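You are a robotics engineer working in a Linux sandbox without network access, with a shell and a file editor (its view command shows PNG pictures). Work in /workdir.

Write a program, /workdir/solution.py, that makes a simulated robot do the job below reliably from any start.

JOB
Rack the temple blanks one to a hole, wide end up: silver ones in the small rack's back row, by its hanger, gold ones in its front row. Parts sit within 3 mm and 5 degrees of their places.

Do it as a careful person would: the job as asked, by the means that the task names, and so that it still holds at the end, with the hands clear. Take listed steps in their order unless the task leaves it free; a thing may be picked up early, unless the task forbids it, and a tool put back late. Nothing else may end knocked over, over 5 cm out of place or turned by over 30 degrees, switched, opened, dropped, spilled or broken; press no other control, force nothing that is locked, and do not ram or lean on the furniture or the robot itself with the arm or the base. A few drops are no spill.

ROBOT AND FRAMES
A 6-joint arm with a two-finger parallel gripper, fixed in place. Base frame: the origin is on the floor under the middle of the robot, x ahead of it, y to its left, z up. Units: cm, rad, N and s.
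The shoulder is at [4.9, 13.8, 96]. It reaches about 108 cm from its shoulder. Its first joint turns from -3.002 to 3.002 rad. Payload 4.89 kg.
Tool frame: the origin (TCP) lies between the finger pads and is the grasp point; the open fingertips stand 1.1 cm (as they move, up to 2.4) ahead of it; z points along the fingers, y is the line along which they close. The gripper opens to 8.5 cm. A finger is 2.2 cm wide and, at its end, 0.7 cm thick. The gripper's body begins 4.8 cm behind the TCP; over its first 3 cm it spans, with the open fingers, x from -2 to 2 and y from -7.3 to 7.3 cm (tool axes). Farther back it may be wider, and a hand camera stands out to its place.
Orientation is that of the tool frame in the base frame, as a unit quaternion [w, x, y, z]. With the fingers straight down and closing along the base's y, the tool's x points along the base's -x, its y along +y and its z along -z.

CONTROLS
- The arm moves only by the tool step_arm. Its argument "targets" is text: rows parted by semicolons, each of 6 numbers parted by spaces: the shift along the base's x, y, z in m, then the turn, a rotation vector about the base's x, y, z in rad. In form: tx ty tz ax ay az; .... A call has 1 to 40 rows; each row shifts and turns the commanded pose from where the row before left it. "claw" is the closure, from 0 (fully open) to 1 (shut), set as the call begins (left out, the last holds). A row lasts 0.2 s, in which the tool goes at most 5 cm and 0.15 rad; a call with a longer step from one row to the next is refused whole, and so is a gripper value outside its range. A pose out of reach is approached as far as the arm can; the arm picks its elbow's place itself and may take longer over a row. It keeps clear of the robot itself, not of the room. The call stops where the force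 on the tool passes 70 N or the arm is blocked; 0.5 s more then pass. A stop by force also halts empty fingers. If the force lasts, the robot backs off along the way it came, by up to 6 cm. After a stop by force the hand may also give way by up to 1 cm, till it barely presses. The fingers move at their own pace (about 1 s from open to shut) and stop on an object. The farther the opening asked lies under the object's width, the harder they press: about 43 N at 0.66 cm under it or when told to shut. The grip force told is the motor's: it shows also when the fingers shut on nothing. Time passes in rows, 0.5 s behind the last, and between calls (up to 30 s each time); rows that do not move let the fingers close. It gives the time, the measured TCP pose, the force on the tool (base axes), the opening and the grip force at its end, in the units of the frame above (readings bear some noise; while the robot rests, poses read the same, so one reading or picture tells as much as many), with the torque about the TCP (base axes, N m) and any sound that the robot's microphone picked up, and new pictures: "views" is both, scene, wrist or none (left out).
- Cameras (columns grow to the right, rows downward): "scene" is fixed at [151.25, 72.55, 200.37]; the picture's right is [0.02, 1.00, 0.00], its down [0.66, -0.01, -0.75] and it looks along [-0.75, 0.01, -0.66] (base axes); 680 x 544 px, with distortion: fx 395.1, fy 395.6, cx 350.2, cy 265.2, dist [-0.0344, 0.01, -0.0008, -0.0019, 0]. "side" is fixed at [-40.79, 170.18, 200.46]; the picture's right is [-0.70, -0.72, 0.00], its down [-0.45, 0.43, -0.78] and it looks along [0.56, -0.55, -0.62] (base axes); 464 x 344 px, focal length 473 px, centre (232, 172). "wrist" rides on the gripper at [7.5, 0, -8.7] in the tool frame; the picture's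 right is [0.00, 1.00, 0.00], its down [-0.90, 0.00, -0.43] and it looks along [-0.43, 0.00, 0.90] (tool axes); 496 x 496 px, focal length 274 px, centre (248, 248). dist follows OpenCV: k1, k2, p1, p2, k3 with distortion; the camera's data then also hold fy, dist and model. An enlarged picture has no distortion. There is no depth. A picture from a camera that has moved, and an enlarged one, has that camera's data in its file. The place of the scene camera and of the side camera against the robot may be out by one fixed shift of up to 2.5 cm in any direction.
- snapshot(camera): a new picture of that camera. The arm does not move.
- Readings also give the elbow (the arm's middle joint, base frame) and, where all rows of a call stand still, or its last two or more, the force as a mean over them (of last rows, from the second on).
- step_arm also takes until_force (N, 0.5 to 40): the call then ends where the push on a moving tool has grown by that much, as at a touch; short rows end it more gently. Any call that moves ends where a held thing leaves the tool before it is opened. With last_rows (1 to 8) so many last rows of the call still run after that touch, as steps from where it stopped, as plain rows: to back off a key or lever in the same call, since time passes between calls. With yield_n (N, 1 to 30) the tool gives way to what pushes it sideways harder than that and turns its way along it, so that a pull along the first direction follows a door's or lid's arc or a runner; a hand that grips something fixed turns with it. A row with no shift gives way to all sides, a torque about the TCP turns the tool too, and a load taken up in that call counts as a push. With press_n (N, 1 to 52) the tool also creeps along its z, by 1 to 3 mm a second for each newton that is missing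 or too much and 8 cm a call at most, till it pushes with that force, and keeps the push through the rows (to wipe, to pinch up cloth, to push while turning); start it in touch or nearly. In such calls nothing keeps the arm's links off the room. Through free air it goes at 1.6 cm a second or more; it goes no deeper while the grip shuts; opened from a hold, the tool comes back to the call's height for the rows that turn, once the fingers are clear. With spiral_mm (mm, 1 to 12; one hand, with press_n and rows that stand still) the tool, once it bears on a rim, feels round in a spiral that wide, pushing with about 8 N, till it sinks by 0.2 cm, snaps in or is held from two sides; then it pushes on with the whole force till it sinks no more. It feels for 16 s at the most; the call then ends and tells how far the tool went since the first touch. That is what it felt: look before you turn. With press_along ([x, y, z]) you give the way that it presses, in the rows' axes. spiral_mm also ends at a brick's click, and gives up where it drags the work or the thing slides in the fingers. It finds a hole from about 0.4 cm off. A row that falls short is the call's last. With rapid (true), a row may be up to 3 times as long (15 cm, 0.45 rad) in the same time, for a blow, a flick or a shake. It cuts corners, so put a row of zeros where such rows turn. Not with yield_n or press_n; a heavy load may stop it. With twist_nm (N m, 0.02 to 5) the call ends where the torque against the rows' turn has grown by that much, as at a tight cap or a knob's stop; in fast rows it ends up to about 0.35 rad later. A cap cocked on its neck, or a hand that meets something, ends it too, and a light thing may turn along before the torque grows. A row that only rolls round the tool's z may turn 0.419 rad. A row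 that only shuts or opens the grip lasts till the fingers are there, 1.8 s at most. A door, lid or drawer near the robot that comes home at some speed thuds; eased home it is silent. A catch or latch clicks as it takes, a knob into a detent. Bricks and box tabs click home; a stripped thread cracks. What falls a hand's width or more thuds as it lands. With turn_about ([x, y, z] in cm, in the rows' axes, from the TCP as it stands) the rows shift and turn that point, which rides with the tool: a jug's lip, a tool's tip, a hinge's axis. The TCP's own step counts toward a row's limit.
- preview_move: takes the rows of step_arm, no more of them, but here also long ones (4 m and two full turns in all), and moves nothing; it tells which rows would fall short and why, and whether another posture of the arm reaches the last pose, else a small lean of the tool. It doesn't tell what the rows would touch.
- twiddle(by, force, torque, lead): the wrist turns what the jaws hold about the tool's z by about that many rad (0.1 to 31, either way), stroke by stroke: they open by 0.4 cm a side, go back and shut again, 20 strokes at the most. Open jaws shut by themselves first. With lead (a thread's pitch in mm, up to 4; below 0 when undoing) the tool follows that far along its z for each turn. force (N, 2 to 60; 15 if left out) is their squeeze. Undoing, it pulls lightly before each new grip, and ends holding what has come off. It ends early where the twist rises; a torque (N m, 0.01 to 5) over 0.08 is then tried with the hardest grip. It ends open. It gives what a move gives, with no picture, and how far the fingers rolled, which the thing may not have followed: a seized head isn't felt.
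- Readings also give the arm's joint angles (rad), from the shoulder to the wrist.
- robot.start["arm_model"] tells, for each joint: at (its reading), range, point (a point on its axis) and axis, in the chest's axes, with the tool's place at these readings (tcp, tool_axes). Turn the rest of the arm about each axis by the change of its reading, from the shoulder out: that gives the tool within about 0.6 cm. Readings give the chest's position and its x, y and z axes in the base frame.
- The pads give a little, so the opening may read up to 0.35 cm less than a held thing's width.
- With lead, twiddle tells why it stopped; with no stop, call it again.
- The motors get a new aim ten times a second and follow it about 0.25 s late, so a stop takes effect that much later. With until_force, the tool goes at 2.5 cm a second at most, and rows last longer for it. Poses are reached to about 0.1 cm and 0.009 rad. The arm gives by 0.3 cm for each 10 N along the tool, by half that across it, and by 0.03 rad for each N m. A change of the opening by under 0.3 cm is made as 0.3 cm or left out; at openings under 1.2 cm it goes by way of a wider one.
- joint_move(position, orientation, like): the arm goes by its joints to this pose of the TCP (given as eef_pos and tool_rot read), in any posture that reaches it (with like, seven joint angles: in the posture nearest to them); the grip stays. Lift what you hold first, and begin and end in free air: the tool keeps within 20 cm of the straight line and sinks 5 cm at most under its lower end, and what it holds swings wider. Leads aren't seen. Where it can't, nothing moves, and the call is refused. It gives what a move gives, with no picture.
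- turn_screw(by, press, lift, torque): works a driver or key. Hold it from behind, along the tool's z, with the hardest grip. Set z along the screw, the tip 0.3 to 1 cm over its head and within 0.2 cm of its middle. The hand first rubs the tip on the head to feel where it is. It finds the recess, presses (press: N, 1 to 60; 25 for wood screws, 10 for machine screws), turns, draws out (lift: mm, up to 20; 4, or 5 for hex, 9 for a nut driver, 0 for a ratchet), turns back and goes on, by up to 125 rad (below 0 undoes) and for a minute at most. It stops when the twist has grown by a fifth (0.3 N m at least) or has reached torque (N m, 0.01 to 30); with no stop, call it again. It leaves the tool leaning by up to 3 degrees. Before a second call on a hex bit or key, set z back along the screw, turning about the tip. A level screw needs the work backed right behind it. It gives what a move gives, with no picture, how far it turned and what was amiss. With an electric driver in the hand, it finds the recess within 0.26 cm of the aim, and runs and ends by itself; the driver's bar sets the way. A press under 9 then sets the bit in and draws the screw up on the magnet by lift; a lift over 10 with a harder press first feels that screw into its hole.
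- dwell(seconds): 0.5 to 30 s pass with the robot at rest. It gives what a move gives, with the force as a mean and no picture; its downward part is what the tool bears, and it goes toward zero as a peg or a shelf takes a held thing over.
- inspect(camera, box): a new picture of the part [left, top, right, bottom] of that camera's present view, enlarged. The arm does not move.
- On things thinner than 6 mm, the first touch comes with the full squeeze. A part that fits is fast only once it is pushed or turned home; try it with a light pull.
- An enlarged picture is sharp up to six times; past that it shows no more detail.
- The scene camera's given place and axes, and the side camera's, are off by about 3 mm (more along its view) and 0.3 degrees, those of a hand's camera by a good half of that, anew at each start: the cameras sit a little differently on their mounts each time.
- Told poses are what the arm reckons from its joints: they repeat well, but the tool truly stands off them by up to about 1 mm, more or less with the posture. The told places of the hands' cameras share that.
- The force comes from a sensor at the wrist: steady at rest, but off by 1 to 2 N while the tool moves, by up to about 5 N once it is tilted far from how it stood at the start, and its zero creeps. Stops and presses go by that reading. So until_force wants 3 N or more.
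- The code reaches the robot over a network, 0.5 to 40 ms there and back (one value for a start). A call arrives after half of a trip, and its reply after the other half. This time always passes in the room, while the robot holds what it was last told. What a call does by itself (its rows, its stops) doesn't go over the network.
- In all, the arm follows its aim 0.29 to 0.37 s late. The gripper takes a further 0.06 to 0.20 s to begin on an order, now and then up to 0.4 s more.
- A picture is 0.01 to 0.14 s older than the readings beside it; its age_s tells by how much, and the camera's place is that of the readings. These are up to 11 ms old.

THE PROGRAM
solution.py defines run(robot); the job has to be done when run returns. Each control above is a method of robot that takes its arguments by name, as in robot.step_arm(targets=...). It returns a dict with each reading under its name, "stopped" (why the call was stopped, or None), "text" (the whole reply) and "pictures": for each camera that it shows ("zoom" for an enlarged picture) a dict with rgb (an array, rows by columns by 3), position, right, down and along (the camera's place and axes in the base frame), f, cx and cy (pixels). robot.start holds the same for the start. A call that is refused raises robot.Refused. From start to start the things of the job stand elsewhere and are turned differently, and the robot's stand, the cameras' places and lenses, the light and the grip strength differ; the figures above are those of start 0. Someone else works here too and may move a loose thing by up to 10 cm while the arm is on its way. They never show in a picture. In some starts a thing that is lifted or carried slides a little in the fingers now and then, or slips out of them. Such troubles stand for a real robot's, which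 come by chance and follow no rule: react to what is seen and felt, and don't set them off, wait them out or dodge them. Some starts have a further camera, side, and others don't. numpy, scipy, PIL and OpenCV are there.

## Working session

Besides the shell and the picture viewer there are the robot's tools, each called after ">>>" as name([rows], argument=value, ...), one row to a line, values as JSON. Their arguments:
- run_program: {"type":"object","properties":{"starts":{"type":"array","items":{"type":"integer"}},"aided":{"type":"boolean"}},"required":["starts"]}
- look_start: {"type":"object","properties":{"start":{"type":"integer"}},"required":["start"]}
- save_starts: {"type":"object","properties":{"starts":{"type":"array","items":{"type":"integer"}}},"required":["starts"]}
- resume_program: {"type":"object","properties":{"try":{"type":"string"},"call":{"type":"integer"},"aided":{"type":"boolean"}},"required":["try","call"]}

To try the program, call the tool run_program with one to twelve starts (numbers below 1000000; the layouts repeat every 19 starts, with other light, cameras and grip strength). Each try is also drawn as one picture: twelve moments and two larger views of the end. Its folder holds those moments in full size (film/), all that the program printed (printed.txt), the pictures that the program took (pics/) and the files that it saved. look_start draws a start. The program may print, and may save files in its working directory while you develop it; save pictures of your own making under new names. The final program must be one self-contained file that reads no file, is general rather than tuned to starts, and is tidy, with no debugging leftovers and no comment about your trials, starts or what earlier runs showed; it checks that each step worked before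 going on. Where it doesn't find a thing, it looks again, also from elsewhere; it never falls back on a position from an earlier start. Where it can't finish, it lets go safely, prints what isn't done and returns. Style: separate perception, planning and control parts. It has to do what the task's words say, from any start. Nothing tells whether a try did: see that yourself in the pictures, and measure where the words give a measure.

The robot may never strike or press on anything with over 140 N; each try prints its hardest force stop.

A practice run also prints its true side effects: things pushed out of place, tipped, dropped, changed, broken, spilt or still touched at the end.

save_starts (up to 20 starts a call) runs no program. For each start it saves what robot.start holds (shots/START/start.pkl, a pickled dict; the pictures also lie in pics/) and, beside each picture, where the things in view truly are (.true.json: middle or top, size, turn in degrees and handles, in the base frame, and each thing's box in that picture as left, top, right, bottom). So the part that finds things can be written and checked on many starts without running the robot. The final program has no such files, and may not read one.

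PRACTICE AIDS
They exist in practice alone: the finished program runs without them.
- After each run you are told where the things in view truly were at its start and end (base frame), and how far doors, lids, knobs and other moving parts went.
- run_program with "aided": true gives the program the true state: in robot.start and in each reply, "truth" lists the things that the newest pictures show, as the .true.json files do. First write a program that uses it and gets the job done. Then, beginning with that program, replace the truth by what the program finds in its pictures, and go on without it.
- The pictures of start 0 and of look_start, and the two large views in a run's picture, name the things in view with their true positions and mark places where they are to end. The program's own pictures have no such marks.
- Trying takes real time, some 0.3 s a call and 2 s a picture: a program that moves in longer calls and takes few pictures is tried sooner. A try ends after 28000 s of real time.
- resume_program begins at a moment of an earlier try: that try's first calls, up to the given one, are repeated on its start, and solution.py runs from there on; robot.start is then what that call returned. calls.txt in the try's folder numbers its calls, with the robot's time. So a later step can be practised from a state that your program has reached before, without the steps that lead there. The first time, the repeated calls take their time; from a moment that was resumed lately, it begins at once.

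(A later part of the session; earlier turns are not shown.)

View /workdir/runs/002_start1/pics/000_scene.png

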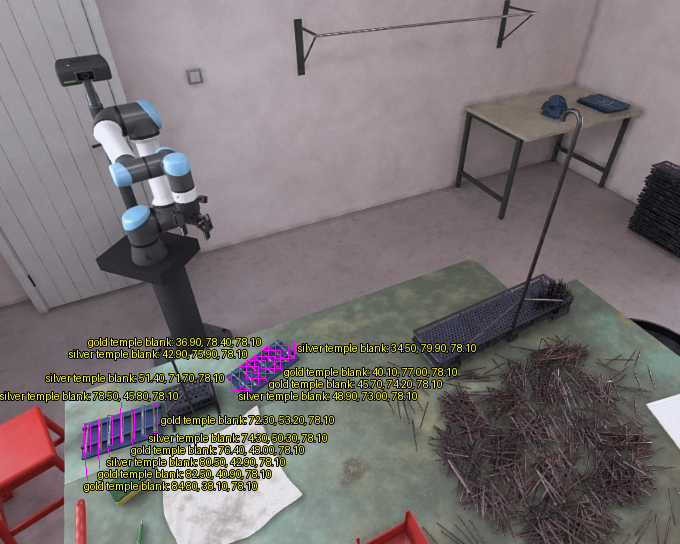

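```bash
cd /workdir; cat > solution.py <<'EOF'
import numpy as np, pickle
from scipy.spatial.transform import Rotation as Rot

def pose(r):
    w,x,y,z=r['tool_rot']
    return np.array(r['eef_pos'],float), Rot.from_quat([x,y,z,w]).as_matrix()

def goto(robot,r,p,R,claw=None,views='wrist'):
    p0,R0=pose(r)
    d=np.array(p)-p0; rv=Rot.from_matrix(R@R0.T).as_rotvec()
    n=int(max(np.linalg.norm(d)/4.5,np.linalg.norm(rv)/0.14))+1
    row=' '.join('%.5f'%v for v in list(d/n/100)+list(rv/n))
    kw={} if claw is None else {'claw':claw}
    r=robot.step_arm(targets=';'.join([row]*n+['0 0 0 0 0 0']*2),views=views,**kw)
    print(r['text'])
    return r

def look(cam_pos,target,xdir):
    """tool pose so camera is at cam_pos and looks to target"""
    a=np.array(target,float)-cam_pos; a/=np.linalg.norm(a)
    dn=np.array(xdir,float); dn=dn-a*(dn@a); dn/=np.linalg.norm(dn)
    rt=np.cross(dn,a)
    Cw=np.stack([rt,dn,a],1)
    Ct=np.array([[0,1,0],[-0.9029,0,-0.4298],[-0.4298,0,0.9029]]).T
    R=Cw@Ct.T
    return np.array(cam_pos)-R@np.array([7.5,0,-8.7]),R

def run(robot):
    r=robot.start
    print(r.keys())
    print(r.get('truth'))
    robot.inspect(camera='scene',box=[230,330,330,430])
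    f=np.array([0.7071,0.7071,0])
    rack=np.array([74.5,51,83.])
    b1=np.array([58.4,62.5,78.])
    b2=np.array([89.6,25.7,78.])
    for c,t in [(b1+[0,0,25],b1),(rack-f*12+[0,0,30],rack),(rack-f*25+[0,0,15],rack),(rack-f*30+[0,0,3],rack),(b2+[0,0,25]-f*5,b2)]:
        p,R=look(c,t,f if False else -f+[0,0,-0.2])
        print(p,R)
        r=goto(robot,r,p,R,claw=0.0)
        robot.inspect(camera='wrist',box=[148,148,348,348])
EOF
python3 - <<'EOF'
import sys; sys.path.insert(0,'/workdir')
from solution import *
f=np.array([0.7071,0.7071,0])
rack=np.array([74.5,51,83.])
b1=np.array([58.4,62.5,78.])
b2=np.array([89.6,25.7,78.])
for c,t in [(b1+[0,0,25],b1),(rack-f*12+[0,0,30],rack),(rack-f*25+[0,0,15],rack),(rack-f*30+[0,0,3],rack),(b2+[0,0,25]-f*5,b2)]:
    p,R=look(c,t,-f+[0,0,-0.2]); print(p,R.T.round(2))
import pickle
s=pickle.load(open('/workdir/shots/0/start.pkl','rb'))['pictures']['scene']
for u,v,z in [(271,385,83),(268,345,106)]:
    d=s['along']+s['right']*(u-s['cx'])/s['f']+s['down']*(v-s['cy'])/s['f']
    print(s['position']+d*(z-s['position'][2])/d[2])
EOF
```

```text
[56.25570576 60.35570576 91.92127   ] [[ 0.64  0.64  0.43]
 [ 0.71 -0.71  0.  ]
 [ 0.3   0.3  -0.9 ]]
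[ 66.93326312  43.43326312 101.58741462] [[ 0.48  0.48  0.73]
 [ 0.71 -0.71 -0.  ]
 [ 0.52  0.52 -0.68]]
[62.43671164 38.93671164 89.69966812] [[ 0.07  0.07  1.  ]
 [ 0.71 -0.71  0.  ]
 [ 0.7   0.7  -0.1 ]]
[60.86859921 37.36859921 81.88017465] [[-0.24 -0.24  0.94]
 [ 0.71 -0.71 -0.  ]
 [ 0.67  0.67  0.34]]
[85.49817499 21.59817499 91.54169271] [[ 0.57  0.57  0.6 ]
 [ 0.71 -0.71  0.  ]
 [ 0.42  0.42 -0.8 ]]
[77.27472775 47.29417394 83.        ]
[ 78.39047548  49.58102181 106.        ]
```

```bash
cd /workdir; python3 - <<'EOF'
import re
s=open('solution.py').read()
s=s[:s.index('def run')]+'''def run(robot):
    r=robot.start
    print(r.keys())
    print(r.get('truth'))
    robot.inspect(camera='scene',box=[230,330,330,430])
    f=np.array([0.7071,0.7071,0])
    rack=np.array([75.5,47.2,83.])
    b1=np.array([58.4,62.5,78.])
    b2=np.array([89.6,25.7,78.])
    for c,t in [(b1+[0,0,25]-f*8,b1+f*3),(rack-f*16+[0,0,28],rack),(rack-f*10+[0,0,17],rack),(b2+[0,0,25]-f*8,b2+f*3)]:
        p,R=look(c,t,f)
        print(p,R)
        r=goto(robot,r,p,R,claw=0.0)
        robot.inspect(camera='wrist',box=[148,148,348,348])
'''
open('solution.py','w').write(s)
import sys; sys.path.insert(0,'/workdir')
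from solution import *
f=np.array([0.7071,0.7071,0])
rack=np.array([75.5,47.2,83.])
b1=np.array([58.4,62.5,78.])
b2=np.array([89.6,25.7,78.])
for c,t in [(b1+[0,0,25]-f*8,b1+f*3),(rack-f*16+[0,0,28],rack),(rack-f*10+[0,0,17],rack),(b2+[0,0,25]-f*8,b2+f*3)]:
    p,R=look(c,t,f); print(p,R.T.round(2))
EOF
```

```text
[57.86087438 61.96087438 94.08074713] [[-0.71 -0.71  0.03]
 [-0.71  0.71  0.  ]
 [-0.02 -0.02 -1.  ]]
[ 69.93482066  41.63482066 102.88547144] [[-0.71 -0.71 -0.07]
 [-0.71  0.71  0.  ]
 [ 0.05  0.05 -1.  ]]
[74.24913397 45.94913397 91.98836252] [[-0.7  -0.7  -0.09]
 [-0.71  0.71  0.  ]
 [ 0.06  0.06 -1.  ]]
[89.06087438 25.16087438 94.08074713] [[-0.71 -0.71  0.03]
 [-0.71  0.71 -0.  ]
 [-0.02 -0.02 -1.  ]]
```

```bash
cd /workdir; sed -i 's/(rack-f\*10+\[0,0,17\],rack)/(rack-f*14+[0,0,17],rack)/' solution.py; grep -n "rack-f" solution.py
```

```text
37:    for c,t in [(b1+[0,0,25]-f*8,b1+f*3),(rack-f*16+[0,0,28],rack),(rack-f*14+[0,0,17],rack),(b2+[0,0,25]-f*8,b2+f*3)]:
```

>>> run_program(starts=[0], aided=true)

```text
start 0: the program ran to its end; ended at 10 s after 9 calls; force stops 0; side effects: none; picture: runs/003_start0/film.png
truly, at the start (base frame, cm): silver temple blank middle [55.6, 71.5, 78.1], turned -74.0 degrees; gold temple blank middle [56.2, 68.6, 78.1], turned -70.0 degrees; gold temple blank middle [57.3, 65.3, 78.1], turned -74.0 degrees; silver temple blank middle [58.4, 62.5, 78.1], turned -72.0 degrees; gold temple blank middle [59.1, 59.4, 78.1], turned -72.0 degrees; silver temple blank middle [60.4, 56.2, 78.1], turned -74.0 degrees; silver temple blank middle [61.2, 53.5, 78.1], turned -70.0 degrees; gold temple blank middle [81.5, 31.1, 78.1], turned -32.0 degrees; silver temple blank middle [84.2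, 28.9, 78.1], turned -35.0 degrees; gold temple blank middle [86.8, 27.2, 78.1], turned -34.0 degrees; silver temple blank middle [89.6, 25.7, 78.1], turned -33.0 degrees; silver temple blank middle [92.2, 23.5, 78.1], turned -35.0 degrees; gold temple blank middle [94.8, 22.1, 78.1], turned -32.0 degrees; gold temple blank middle [97.7, 20.1, 78.1], turned -35.0 degrees
truly, at the end (base frame, cm): silver temple blank middle [55.6, 71.5, 78.1], turned -74.0 degrees; gold temple blank middle [56.2, 68.6, 78.1], turned -70.0 degrees; gold temple blank middle [57.3, 65.3, 78.1], turned -74.0 degrees; silver temple blank middle [58.4, 62.5, 78.1], turned -72.0 degrees; gold temple blank middle [59.1, 59.4, 78.1], turned -72.0 degrees; silver temple blank middle [60.4, 56.2, 78.1], turned -74.0 degrees; silver temple blank middle [61.2, 53.5, 78.1], turned -70.0 degrees; gold temple blank middle [81.5, 31.1, 78.1], turned -32.0 degrees; silver temple blank middle [84.2, 28.9, 78.1], turned -35.0 degrees; gold temple blank middle [86.8, 27.2, 78.1], turned -34.0 degrees; silver temple blank middle [89.6, 25.7, 78.1], turned -33.0 degrees; silver temple blank middle [92.2, 23.5, 78.1], turned -35.0 degrees; gold temple blank middle [94.8, 22.1, 78.1], turned -32.0 degrees; gold temple blank middle [97.7, 20.1, 78.1], turned -35.0 degrees; ribbed board middle [89.5, 25.5, 77.0], turned -34.0 degrees; small coating rack middle [78.3, 47.2, 91.2], turned -45.0 degrees
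7.07106781e-01 -2.10528597e-02]
 [ 2.97732397e-02  2.22044605e-16 -9.99534894e-01]]
time: 3.3
eef_pos: [57.77, 61.98, 94.16]
tool_rot: [-0.014, -0.383, 0.923, -0.004]
contact_force: [0.3, -0.2, 0.2]
mean force: [0.23, 0.5, 0.32]
wrist_torque: [0.02, 0.05, 0.01]
width: 8.53
gripper_force: 0.0
joint angles: [0.707, 0.838, 0.0, 0.881, 1.691, 1.571, -0.08]
elbow: [29.5, 21.11, 124.39]
joints allow a turn about the tool's z of: [3.142, -2.967]
chest position: [-0.01, -0.01, 95.98]
chest axes: [[1.0, 0.0001, 0.0], [-0.0001, 1.0, 0.0], [0.0, 0.0, 1.0]]
[ 69.93482066  41.63482066 102.88547144] [[-7.05111013e-01 -7.07106781e-01  5.28836857e-02]
 [-7.05111013e-01  7.07106781e-01  5.28836857e-02]
 [-7.47888255e-02  2.22044605e-16 -9.97177558e-01]]
time: 5.6
eef_pos: [69.98, 41.58, 102.79]
tool_rot: [0.036, -0.382, 0.924, 0.014]
contact_force: [0.0, -0.3, -0.1]
mean force: [0.12, -0.38, -0.04]
wrist_torque: [0.04, 0.01, 0.0]
width: 8.53
gripper_force: 0.0
joint angles: [0.391, 0.611, 0.0, 1.077, 1.759, 1.545, -0.393]
elbow: [28.3, 9.89, 130.82]
joints allow a turn about the tool's z of: [3.316, -2.618]
chest position: [-0.01, -0.01, 95.98]
chest axes: [[1.0, -0.0001, 0.0], [0.0001, 1.0, 0.0], [0.0, 0.0, 1.0]]
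[72.23585567 43.93585567 93.37572507] [[-0.68603778 -0.70710678  0.17126119]
 [-0.68603778  0.70710678  0.17126119]
 [-0.2421999   0.         -0.97020393]]
time: 7.3
eef_pos: [72.28, 43.98, 93.38]
tool_rot: [0.11, -0.379, 0.918, 0.047]
contact_force: [-0.6, -0.3, -0.4]
mean force: [-0.07, 0.23, -0.59]
wrist_torque: [0.03, -0.09, 0.02]
width: 8.53
gripper_force: 0.2
joint angles: [0.387, 0.674, 0.0, 1.274, 2.168, 1.477, -0.386]
elbow: [30.31, 10.68, 129.2]
joints allow a turn about the tool's z of: [3.316, -2.618]
chest position: [-0.01, -0.01, 95.98]
chest axes: [[1.0, 0.0, 0.0], [0.0, 1.0, 0.0], [0.0, 0.0, 1.0]]
[89.06087438 25.16087438 94.08074713] [[-7.06777902e-01 -7.07106781e-01 -2.10528597e-02]
 [-7.06777902e-01  7.07106781e-01 -2.10528597e-02]
 [ 2.97732397e-02 -2.22044605e-16 -9.99534894e-01]]
time: 9.6
eef_pos: [89.13, 25.15, 94.12]
tool_rot: [-0.012, -0.384, 0.923, -0.007]
contact_force: [0.0, 0.0, 0.2]
mean force: [-0.21, -0.65, 0.75]
wrist_torque: [-0.01, 0.01, 0.01]
width: 8.53
gripper_force: 0.0
joint angles: [0.145, 1.068, 0.0, 0.45, 1.497, 1.59, -0.642]
elbow: [42.68, 6.01, 116.49]
joints allow a turn about the tool's z of: [3.665, -2.269]
chest position: [-0.01, -0.01, 95.98]
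chest axes: [[1.0, -0.0001, 0.0], [0.0001, 1.0, 0.0], [0.0, 0.0, 1.0]]
```

```bash
cd /workdir; ls runs/003_start0 runs/003_start0/pics; head -c 1500 runs/003_start0/printed.txt; cat runs/003_start0/calls.txt | cut -c1-200; cat runs/003_start0/pics/003_zoom.json
```

```text
runs/003_start0:
calls.txt
film
film.png
pics
printed.txt
solution.py

runs/003_start0/pics:
000_scene.json
000_scene.png
000_side.json
000_side.png
000_wrist.json
000_wrist.png
001_zoom.json
001_zoom.png
002_wrist.json
002_wrist.png
003_zoom.json
003_zoom.png
004_wrist.json
004_wrist.png
006_zoom.json
006_zoom.png
007_wrist.json
007_wrist.png
008_zoom.json
008_zoom.png
009_wrist.json
009_wrist.png
010_zoom.json
010_zoom.png
dict_keys(['stopped', 'text', 'time', 'eef_pos', 'tool_rot', 'contact_force', 'wrist_torque', 'width', 'gripper_force', 'joint angles', 'elbow', 'chest position', 'chest axes', 'truth', 'pictures', 'arm_model'])
[{'name': 'silver temple blank', 'centre': [55.6, 71.5, 78.1], 'size': [0.8, 0.3, 10.4], 'yaw': -74.0, 'tilt': 90, 'foot_top_z': [77.9, 78.2]}, {'name': 'gold temple blank', 'centre': [56.2, 68.6, 78.1], 'size': [0.8, 0.3, 10.4], 'yaw': -70.0, 'tilt': 90, 'foot_top_z': [77.9, 78.2]}, {'name': 'gold temple blank', 'centre': [57.3, 65.3, 78.1], 'size': [0.8, 0.3, 10.4], 'yaw': -74.0, 'tilt': 90, 'foot_top_z': [77.9, 78.2]}, {'name': 'silver temple blank', 'centre': [58.4, 62.5, 78.1], 'size': [0.8, 0.3, 10.4], 'yaw': -72.0, 'tilt': 90, 'foot_top_z': [77.9, 78.2]}, {'name': 'gold temple blank', 'centre': [59.1, 59.4, 78.1], 'size': [0.8, 0.3, 10.4], 'yaw': -72.0, 'tilt': 90, 'foot_top_z': [77.9, 78.2]}, {'name': 'silver temple blank', 'centre': [60.4, 56.2, 78.1], 'size': [0.8, 0.3, 10.4], 'yaw': -74.0, 'tilt': 90, 'foot_top_z': [77.9, 78.2]}, {'name': 'silver temple blank',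 'centre': [61.2, 53.5, 78.1], 'size': [0.8, 0.3, 10.4], 'yaw': -70.0, 'tilt': 90, 'foot_top_z': [77.9, 78.2]}, {'name': 'gold temple blank', 'centre': [81.5, 31.1, 78.1], 'size': [0.8, 0.3, 10.4], 'yaw': -32.0, 'tilt': 90, 'foot_top_z': [77.9, 78.2]}, {'name': 'silver temple blank', 'centre': [84.2, 28.9, 78.1], 'size': [0.8, 0.3, 10.4], 'yaw': -35.0, 'tilt': 90, 'foot_top_z': [77.9, 78.2]}, {'name':1 0.1 s inspect
2 3.3 s step_arm
3 3.4 s inspect
4 5.6 s step_arm
5 5.6 s inspect
6 7.3 s step_arm
7 7.3 s inspect
8 9.6 s step_arm
9 9.6 s inspect
{"position": [52.67, 56.75, 103.19], "right": [-0.7085, 0.7057, 0.0038], "down": [0.6464, 0.6469, 0.4045], "along": [0.2831, 0.2891, -0.9146], "f": 679.5, "cx": 248.0, "cy": 248.0, "age_s": 0.122}
```

View /workdir/runs/003_start0/film.png

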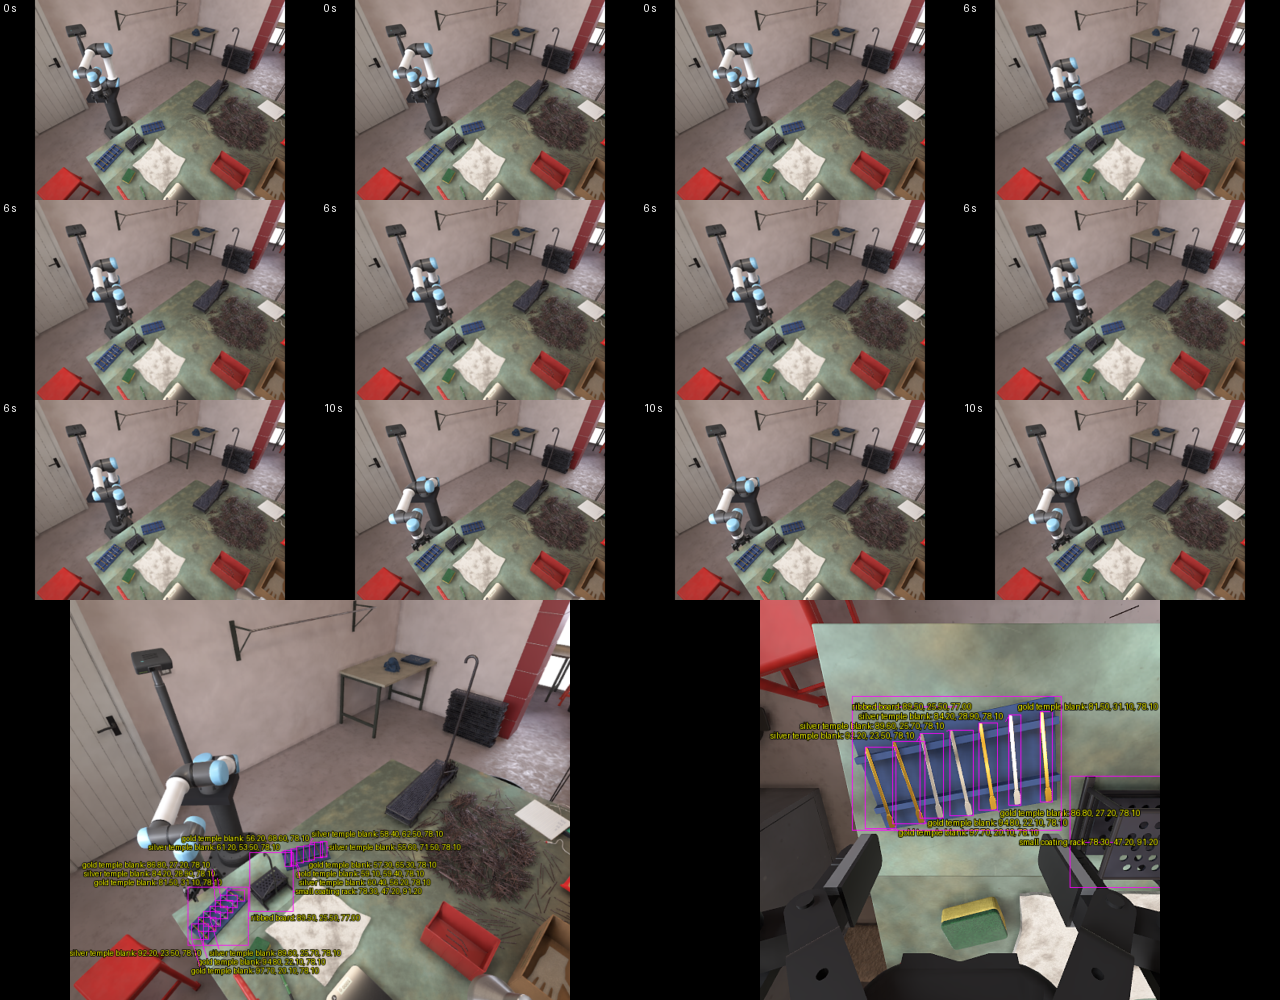

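```bash
cd /workdir; cat > mont.py <<'EOF'
import sys
from PIL import Image
out=sys.argv[1]; cols=int(sys.argv[2]); ims=[Image.open(f).convert('RGB') for f in sys.argv[3:]]
w=max(i.size[0] for i in ims); h=max(i.size[1] for i in ims)
W=Image.new('RGB',(w*cols,h*((len(ims)+cols-1)//cols)))
for j,im in enumerate(ims): W.paste(im,((j%cols)*w,(j//cols)*h))
W.save(out)
EOF
P=runs/003_start0/pics; python3 mont.py tmp/a.png 3 $P/002_wrist.png $P/004_wrist.png $P/007_wrist.png $P/003_zoom.png $P/006_zoom.png $P/008_zoom.png $P/009_wrist.png $P/010_zoom.png $P/001_zoom.png
```

```text
(no output)
```

View /workdir/tmp/a.png

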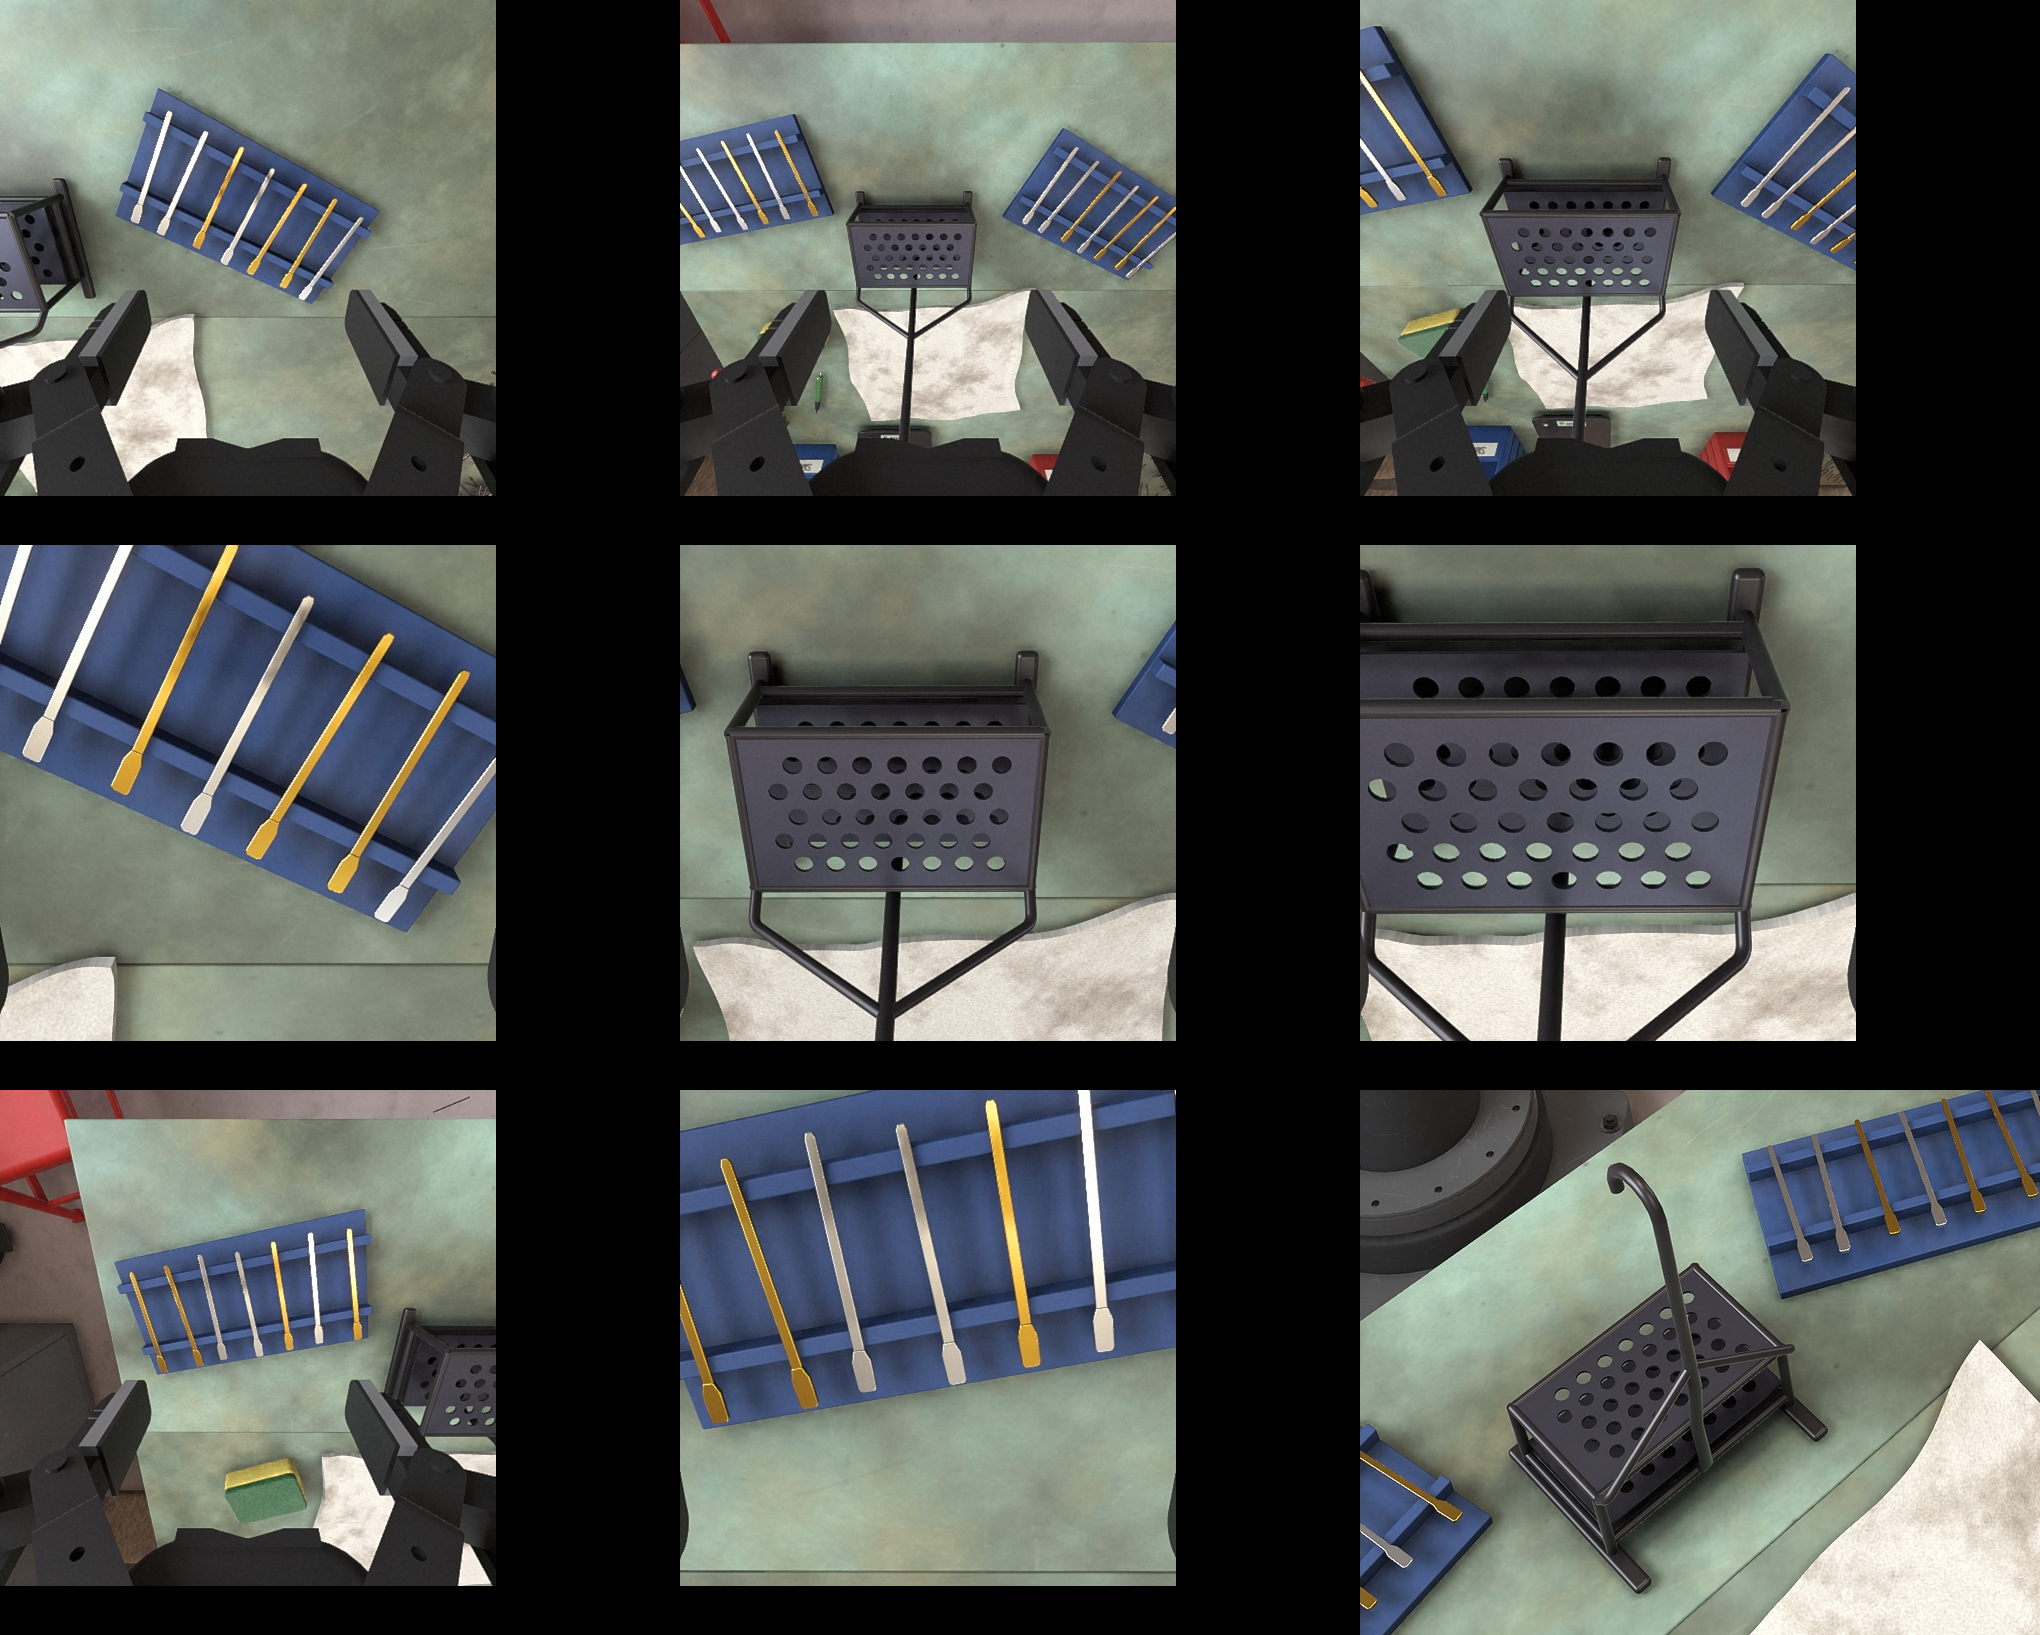

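```bash
cd /workdir; cat > dev.py <<'EOF'
import json, numpy as np, cv2, pickle
from PIL import Image
def load(path):
    path=path.replace('.png','')
    c=json.load(open(path+'.json'))
    for k in ('position','right','down','along'): c[k]=np.array(c[k],float)
    if 'dist' in c: c['dist']=np.array(c['dist'],float)
    c['rgb']=np.array(Image.open(path+'.png').convert('RGB'))
    return c
def ray(c,u,v):
    d=c['along']+c['right']*(u-c['cx'])/c['f']+c['down']*(v-c['cy'])/c.get('fy',c['f'])
    return d/np.linalg.norm(d)
def onz(c,u,v,z):
    d=ray(c,u,v); return c['position']+d*(z-c['position'][2])/d[2]
def tri(obs):
    A=np.zeros((3,3));b=np.zeros(3)
    for c,u,v in obs:
        d=ray(c,u,v);M=np.eye(3)-np.outer(d,d);A+=M;b+=M@c['position']
    return np.linalg.solve(A,b)
def proj(c,P):
    q=np.asarray(P,float)-c['position']; z=q@c['along']
    return np.stack([c['cx']+c['f']*(q@c['right'])/z,c['cy']+c.get('fy',c['f'])*(q@c['down'])/z],-1)
def ortho(c,o,ex,ey,xr,yr,s):
    xs=np.arange(xr[0],xr[1],1/s); ys=np.arange(yr[0],yr[1],1/s)
    X,Y=np.meshgrid(xs,ys)
    P=np.asarray(o)+X[...,None]*np.asarray(ex)+Y[...,None]*np.asarray(ey)
    uv=proj(c,P).astype(np.float32)-0.5
    return cv2.remap(c['rgb'],uv[...,0],uv[...,1],cv2.INTER_CUBIC)
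EOF
python3 - <<'EOF'
from dev import *
P='runs/003_start0/pics/'
a=load(P+'006_zoom');b=load(P+'008_zoom');s=load(P+'001_zoom')
f=np.array([1,1,0])/2**.5;l=np.array([-1,1,0])/2**.5;o=np.array([78.3,47.2,0])
def loc(p): return np.round([(p-o)@l,(p-o)@f,p[2]],2)
print('front L',loc(tri([(a,112,220),(b,39,209)])))
print('front R',loc(tri([(a,322,219),(b,353,208)])))
print('back L',loc(tri([(a,124,318),(b,70,335)])))
print('back R',loc(tri([(a,316,318),(b,339,335)])))
print('lower front L',loc(tri([(a,126,182),(b,66,143)])))
print('lower front R',loc(tri([(a,315,182),(b,339,141)])))
w=load(P+'004_wrist'); print('edge',loc(onz(w,248,43,76)))
import PIL.Image as I
I.fromarray(np.hstack([ortho(load(P+'003_zoom'),[58.4,62.5,78.2],[np.cos(np.radians(-72)),np.sin(np.radians(-72)),0],[-np.sin(np.radians(-72)),np.cos(np.radians(-72)),0],(-5,5),(-7,7),70),ortho(load(P+'010_zoom'),[89.6,25.7,78.2],[np.cos(np.radians(-33)),np.sin(np.radians(-33)),0],[-np.sin(np.radians(-33)),np.cos(np.radians(-33)),0],(-5,5),(-7,7),70)])).save('tmp/a.png')
EOF
```

```text
front L [-4.59 -3.38 82.83]
front R [ 5.27 -3.38 82.8 ]
back L [-4.5   2.11 83.02]
back R [ 5.24  2.07 83.1 ]
lower front L [-4.44 -3.69 79.26]
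lower front R [ 5.27 -3.41 78.7 ]
edge [  1.83 -22.31  76.  ]
```

View /workdir/tmp/a.png

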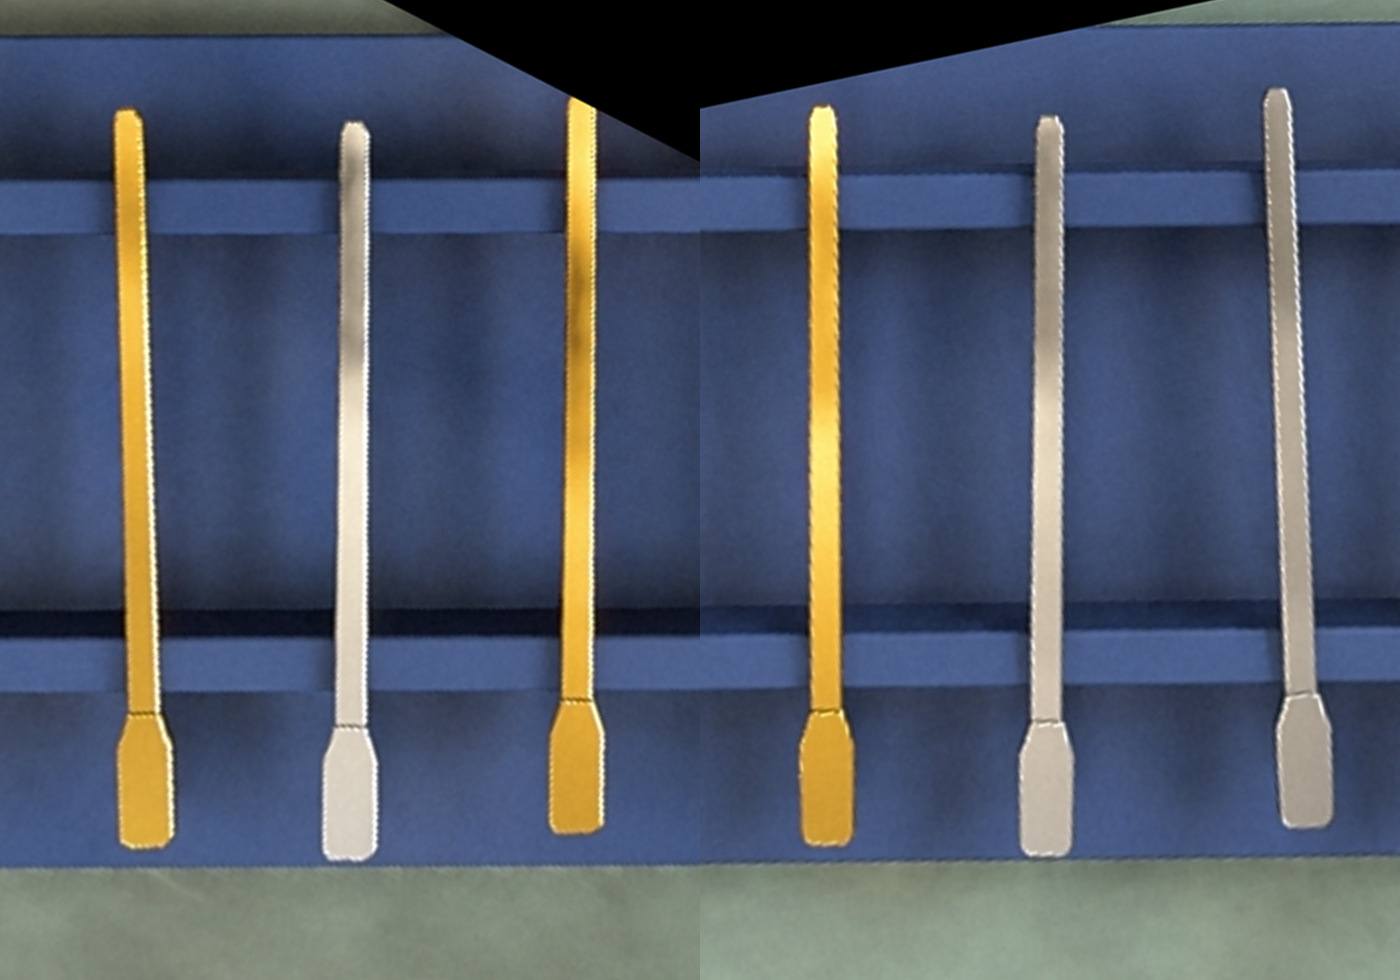

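```bash
cd /workdir; cat > kin.py <<'EOF'
import numpy as np, pickle
from scipy.spatial.transform import Rotation as Rot
class Arm:
    def __init__(s,start):
        m=start['arm_model']; s.idx=[0,1,3,4,5,6]
        s.q0=np.array(m['at'])[s.idx]; s.rng=np.array(m['range'])[s.idx]
        s.c=np.array(start['chest position'])
        s.pt=np.array(m['point'])[s.idx]+s.c; s.ax=np.array(m['axis'])[s.idx]; s.ax/=np.linalg.norm(s.ax,axis=1)[:,None]
        s.tcp=np.array(m['tcp'])+s.c; s.R=np.array(m['tool_axes']).T
    def fk(s,q):
        R=np.eye(3);t=np.zeros(3);P=[];A=[]
        for i in range(6):
            P.append(R@s.pt[i]+t);A.append(R@s.ax[i])
            Ri=Rot.from_rotvec(s.ax[i]*(q[i]-s.q0[i])).as_matrix()
            t=t+R@(s.pt[i]-Ri@s.pt[i]);R=R@Ri
        return R@s.tcp+t,R@s.R,np.array(P),np.array(A)
    def ik(s,p,R,q):
        q=np.array(q,float)
        for it in range(80):
            t,Rt,P,A=s.fk(q)
            e=np.r_[p-t,30*Rot.from_matrix(R@Rt.T).as_rotvec()]
            if np.linalg.norm(e)<0.01: return q,True
            J=np.vstack([np.cross(A,t-P).T,30*A.T])
            dq=J.T@np.linalg.solve(J@J.T+0.5*np.eye(6),e)
            dq*=min(1,0.4/np.abs(dq).max())
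            q=np.clip(q+dq,s.rng[:,0],s.rng[:,1])
        return q,False
EOF
python3 - <<'EOF'
from kin import *
import json
np.set_printoptions(precision=2,suppress=True,linewidth=200)
for i in range(19):
    st=pickle.load(open(f'shots/{i}/start.pkl','rb')); A=Arm(st)
    if i<2: print(A.pt,A.ax,A.tcp)
    t=json.load(open(f'shots/{i}/pics/000_scene.true.json'))['things']
    out=[]
    for x in t:
        if x['size'][2]!=10.4: continue
        y=np.radians(x['yaw']+90); h=np.array([np.cos(y),np.sin(y),0]); g=np.array(x['centre'])+4.2*h
        best=None
        for a in range(50,-60,-5):
            ar=np.radians(a); z=-np.cos(ar)*np.array([0,0,1])-np.sin(ar)*h; xx=-np.cos(ar)*h+np.sin(ar)*np.array([0,0,1])
            R=np.stack([xx,np.cross(z,xx),z],1)
            q,ok=A.ik(g+[0,0,1.0],R,[np.arctan2(g[1],g[0])-0.15,0.8,0.9,1.6,1.57,0])
            if ok and q[2]>0.2: best=a;break
        out.append(best)
    print(i,out,[x['yaw'] for x in t][0:14:7])
EOF
```

```text
[[  5.99  -0.01  95.98]
 [  4.9   13.75  95.98]
 [  5.71   0.67 138.48]
 [ 44.38   3.73 132.81]
 [ 43.38  16.39 132.81]
 [ 53.34  17.18 122.81]] [[ 0.    0.    1.  ]
 [-0.08  1.    0.  ]
 [-0.08  1.    0.  ]
 [ 0.08 -1.    0.  ]
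 [-1.   -0.08  0.  ]
 [-0.    0.   -1.  ]] [ 53.34  17.18 108.61]
0 [0, 5, 10, 15, 20, 20, 25, 15, 10, 5, 0, -5, -10, -20] [-74.0, -32.0]
[[  5.99   0.01  95.99]
 [ -5.07   8.26  95.99]
 [  1.46  -4.89 137.97]
 [ 24.82  26.42 134.7 ]
 [ 14.64  34.02 134.7 ]
 [ 20.62  42.04 124.7 ]] [[ 0.   0.   1. ]
 [-0.8  0.6  0. ]
 [-0.8  0.6  0. ]
 [ 0.8 -0.6  0. ]
 [-0.6 -0.8 -0. ]
 [ 0.   0.  -1. ]] [ 20.62  42.04 110.49]
1 [5, 5, 5, 5, 5, 5, 5, 5, 5, 5, 0, 0, 0, 0] [-27.0, -48.0]
2 [40, 40, 40, 40, 45, 45, 45, 25, 25, 25, 20, 20, 15, 15] [-51.0, -57.0]
3 [20, 20, 25, 25, 25, 30, 30, 20, 20, 20, 20, 20, 15, 15] [-46.0, -51.0]
4 [-10, 10, 15, 20, 20, 20, 15, 15, 15, 10, 10] [-69.0, -50.0]
5 [5, 10, 10, 15, 15, 15, 20, 10, 10, 10, 5, 5, 0, 0] [-58.0, -46.0]
6 [40, 45, 50, 50, 50, 50, 50, 50, 50, 45, 45, 45, 45, 40] [-64.0, -54.0]
7 [35, 35, 35, 35, 35, 35, 35, 40, 40, 40, 40, 40, 35, 35] [-28.0, -56.0]
8 [15, 15, 10, 10, 10, 5, 5, 5, 5, 0, 0, -5, -5, -10] [-25.0, -48.0]
9 [40, 45, 50, 50, 50, 50, 50, 40, 35, 35, 30, 25, 20, 15] [-72.0, -31.0]
10 [35, 40, 45, 45, 50, 50, 50, 10, 10, 10, 10, 10, 5, 5] [-65.0, -56.0]
11 [5, 5, 10, 10, 10, 10, 5, 0, 0, -5, -10] [-51.0, -37.0]
12 [25, 25, 30, 30, 35, 35, 35, 35, 35, 30, 30, 25, 25, 20] [-53.0, -41.0]
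13 [40, 45, 45, 40, 40, 40, 40, 25, 25, 20, 20, 20, 15, 15] [-33.0, -53.0]
14 [35, 40, 40, 35, 40, 35, 35, 25, 25, 25, 20, 20, 15, 15] [-33.0, -52.0]
15 [40, 45, 45, 45, 45, 45, 45, 50, 45, 45, 40, 35, 30, 25] [-40.0, -29.0]
16 [45, 45, 45, 45, 40, 40, 40, 30, 30, 30, 30, 30, 25, 25] [-18.0, -56.0]
17 [0, 5, 10, 15, 20, 25, 25, 10, 10, 5, 5, 0, -5, -5] [-69.0, -36.0]
18 [40, 45, 45, 40, 45, 40, 40, 40, 40, 35, 30, 30, 25, 20] [-29.0, -35.0]
```

```bash
cd /workdir; python3 - <<'EOF'
from dev import *
from scipy.spatial.transform import Rotation as Rot
np.set_printoptions(precision=3,suppress=True,linewidth=200)
crops=[]
for i in range(19):
    st=pickle.load(open(f'shots/{i}/start.pkl','rb')); w=st['pictures']['wrist']
    R=np.array(st['arm_model']['tool_axes']).T
    g=cv2.cvtColor(w['rgb'],cv2.COLOR_RGB2GRAY)
    print(i,R.T@(w['position']-st['eef_pos']),R.T@w['along'],R.T@w['right'],st['width'],st['pictures']['scene'].get('dist'))
    crops.append(cv2.resize(np.hstack([w['rgb'][280:330,115:165],w['rgb'][280:330,331:381]]),None,fx=4,fy=4,interpolation=cv2.INTER_NEAREST))
Image.fromarray(np.vstack([np.hstack(crops[k:k+4]) for k in range(0,16,4)])).save('tmp/a.png')
P='runs/003_start0/pics/'
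a=load(P+'006_zoom');b=load(P+'008_zoom');s=load(P+'001_zoom');w4=load(P+'004_wrist');w7=load(P+'007_wrist')
f=np.array([1,1,0])/2**.5;l=np.array([-1,1,0])/2**.5;o=np.array([78.3,47.2,0])
def loc(p): return np.round([(p-o)@l,(p-o)@f,p[2]],2)
print('junction',loc(tri([(w4,231,335),(w7,222,376)])))
print('brace',loc(tri([(a,350,376),(b,383,412)])))
print('corner back',loc(tri([(a,353,342),(b,387,364)])))
print('corner front',loc(tri([(a,367,189),(b,425,161)])))
print('foot',loc(onz(b,388,24,76.8)))
EOF
```

```text
0 [ 7.512 -0.058 -8.819] [-0.43   0.     0.903] [-0.001  1.    -0.   ] 8.53 [-0.034  0.01  -0.001 -0.002  0.   ]
1 [ 7.558  0.04  -8.842] [-0.429  0.     0.903] [-0.  1. -0.] 8.52 [-0.034  0.01  -0.001 -0.002  0.   ]
2 [ 7.542 -0.056 -8.839] [-0.431 -0.001  0.903] [0.    1.    0.001] 8.51 [-0.034  0.01  -0.001 -0.002  0.   ]
3 [ 7.56   0.053 -8.83 ] [-0.431  0.     0.902] [-0.001  1.    -0.001] 8.52 [-0.034  0.01  -0.001 -0.002  0.   ]
4 [ 7.436 -0.009 -8.844] [-0.431  0.     0.902] [-0.002  1.    -0.001] 8.51 [-0.034  0.01  -0.001 -0.002  0.   ]
5 [ 7.527 -0.055 -8.872] [-0.431 -0.001  0.902] [-0.002  1.    -0.   ] 8.52 [-0.034  0.01  -0.001 -0.002  0.   ]
6 [ 7.569 -0.006 -8.871] [-0.43   0.002  0.903] [ 0.001  1.    -0.001] 8.52 [-0.034  0.01  -0.001 -0.002  0.   ]
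7 [ 7.451  0.05  -8.891] [-0.428 -0.001  0.903] [-0.     1.     0.001] 8.53 [-0.034  0.01  -0.001 -0.002  0.   ]
8 [ 7.502  0.037 -8.847] [-0.43   0.     0.903] [-0.  1. -0.] 8.51 [-0.034  0.01  -0.001 -0.002  0.   ]
9 [ 7.483 -0.047 -8.828] [-0.43  -0.001  0.903] [-0.001  1.     0.001] 8.51 [-0.034  0.01  -0.001 -0.002  0.   ]
10 [ 7.546  0.014 -8.873] [-0.429 -0.     0.903] [-0.  1.  0.] 8.53 [-0.034  0.01  -0.001 -0.002  0.   ]
11 [ 7.513 -0.05  -8.848] [-0.429  0.     0.903] [0.001 1.    0.   ] 8.53 [-0.034  0.01  -0.001 -0.002  0.   ]
12 [ 7.55  -0.031 -8.88 ] [-0.43   0.001  0.903] [ 0.     1.    -0.001] 8.53 [-0.034  0.01  -0.001 -0.002  0.   ]
13 [ 7.573  0.036 -8.826] [-0.431  0.     0.902] [-0.001  1.    -0.   ] 8.52 [-0.034  0.01  -0.001 -0.002  0.   ]
14 [ 7.504 -0.027 -8.825] [-0.431  0.001  0.902] [ 0.     1.    -0.001] 8.51 [-0.034  0.01  -0.001 -0.002  0.   ]
15 [ 7.451  0.032 -8.846] [-0.43  -0.     0.903] [-0.  1.  0.] 8.51 [-0.034  0.01  -0.001 -0.002  0.   ]
16 [ 7.435 -0.012 -8.886] [-0.43   0.001  0.903] [ 0.001  1.    -0.001] 8.52 [-0.034  0.01  -0.001 -0.002  0.   ]
17 [ 7.581  0.01  -8.869] [-0.43   0.     0.903] [ 0.  1. -0.] 8.53 [-0.034  0.01  -0.001 -0.002  0.   ]
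18 [ 7.503  0.031 -8.878] [-0.431  0.     0.902] [0.002 1.    0.001] 8.51 [-0.034  0.01  -0.001 -0.002  0.   ]
junction [-0.03  4.58 90.27]
brace [ 6.91  4.53 84.64]
corner back [ 7.16  3.47 83.25]
corner front [ 7.41 -4.67 82.16]
foot [ 6.89 -6.99 76.8 ]
```

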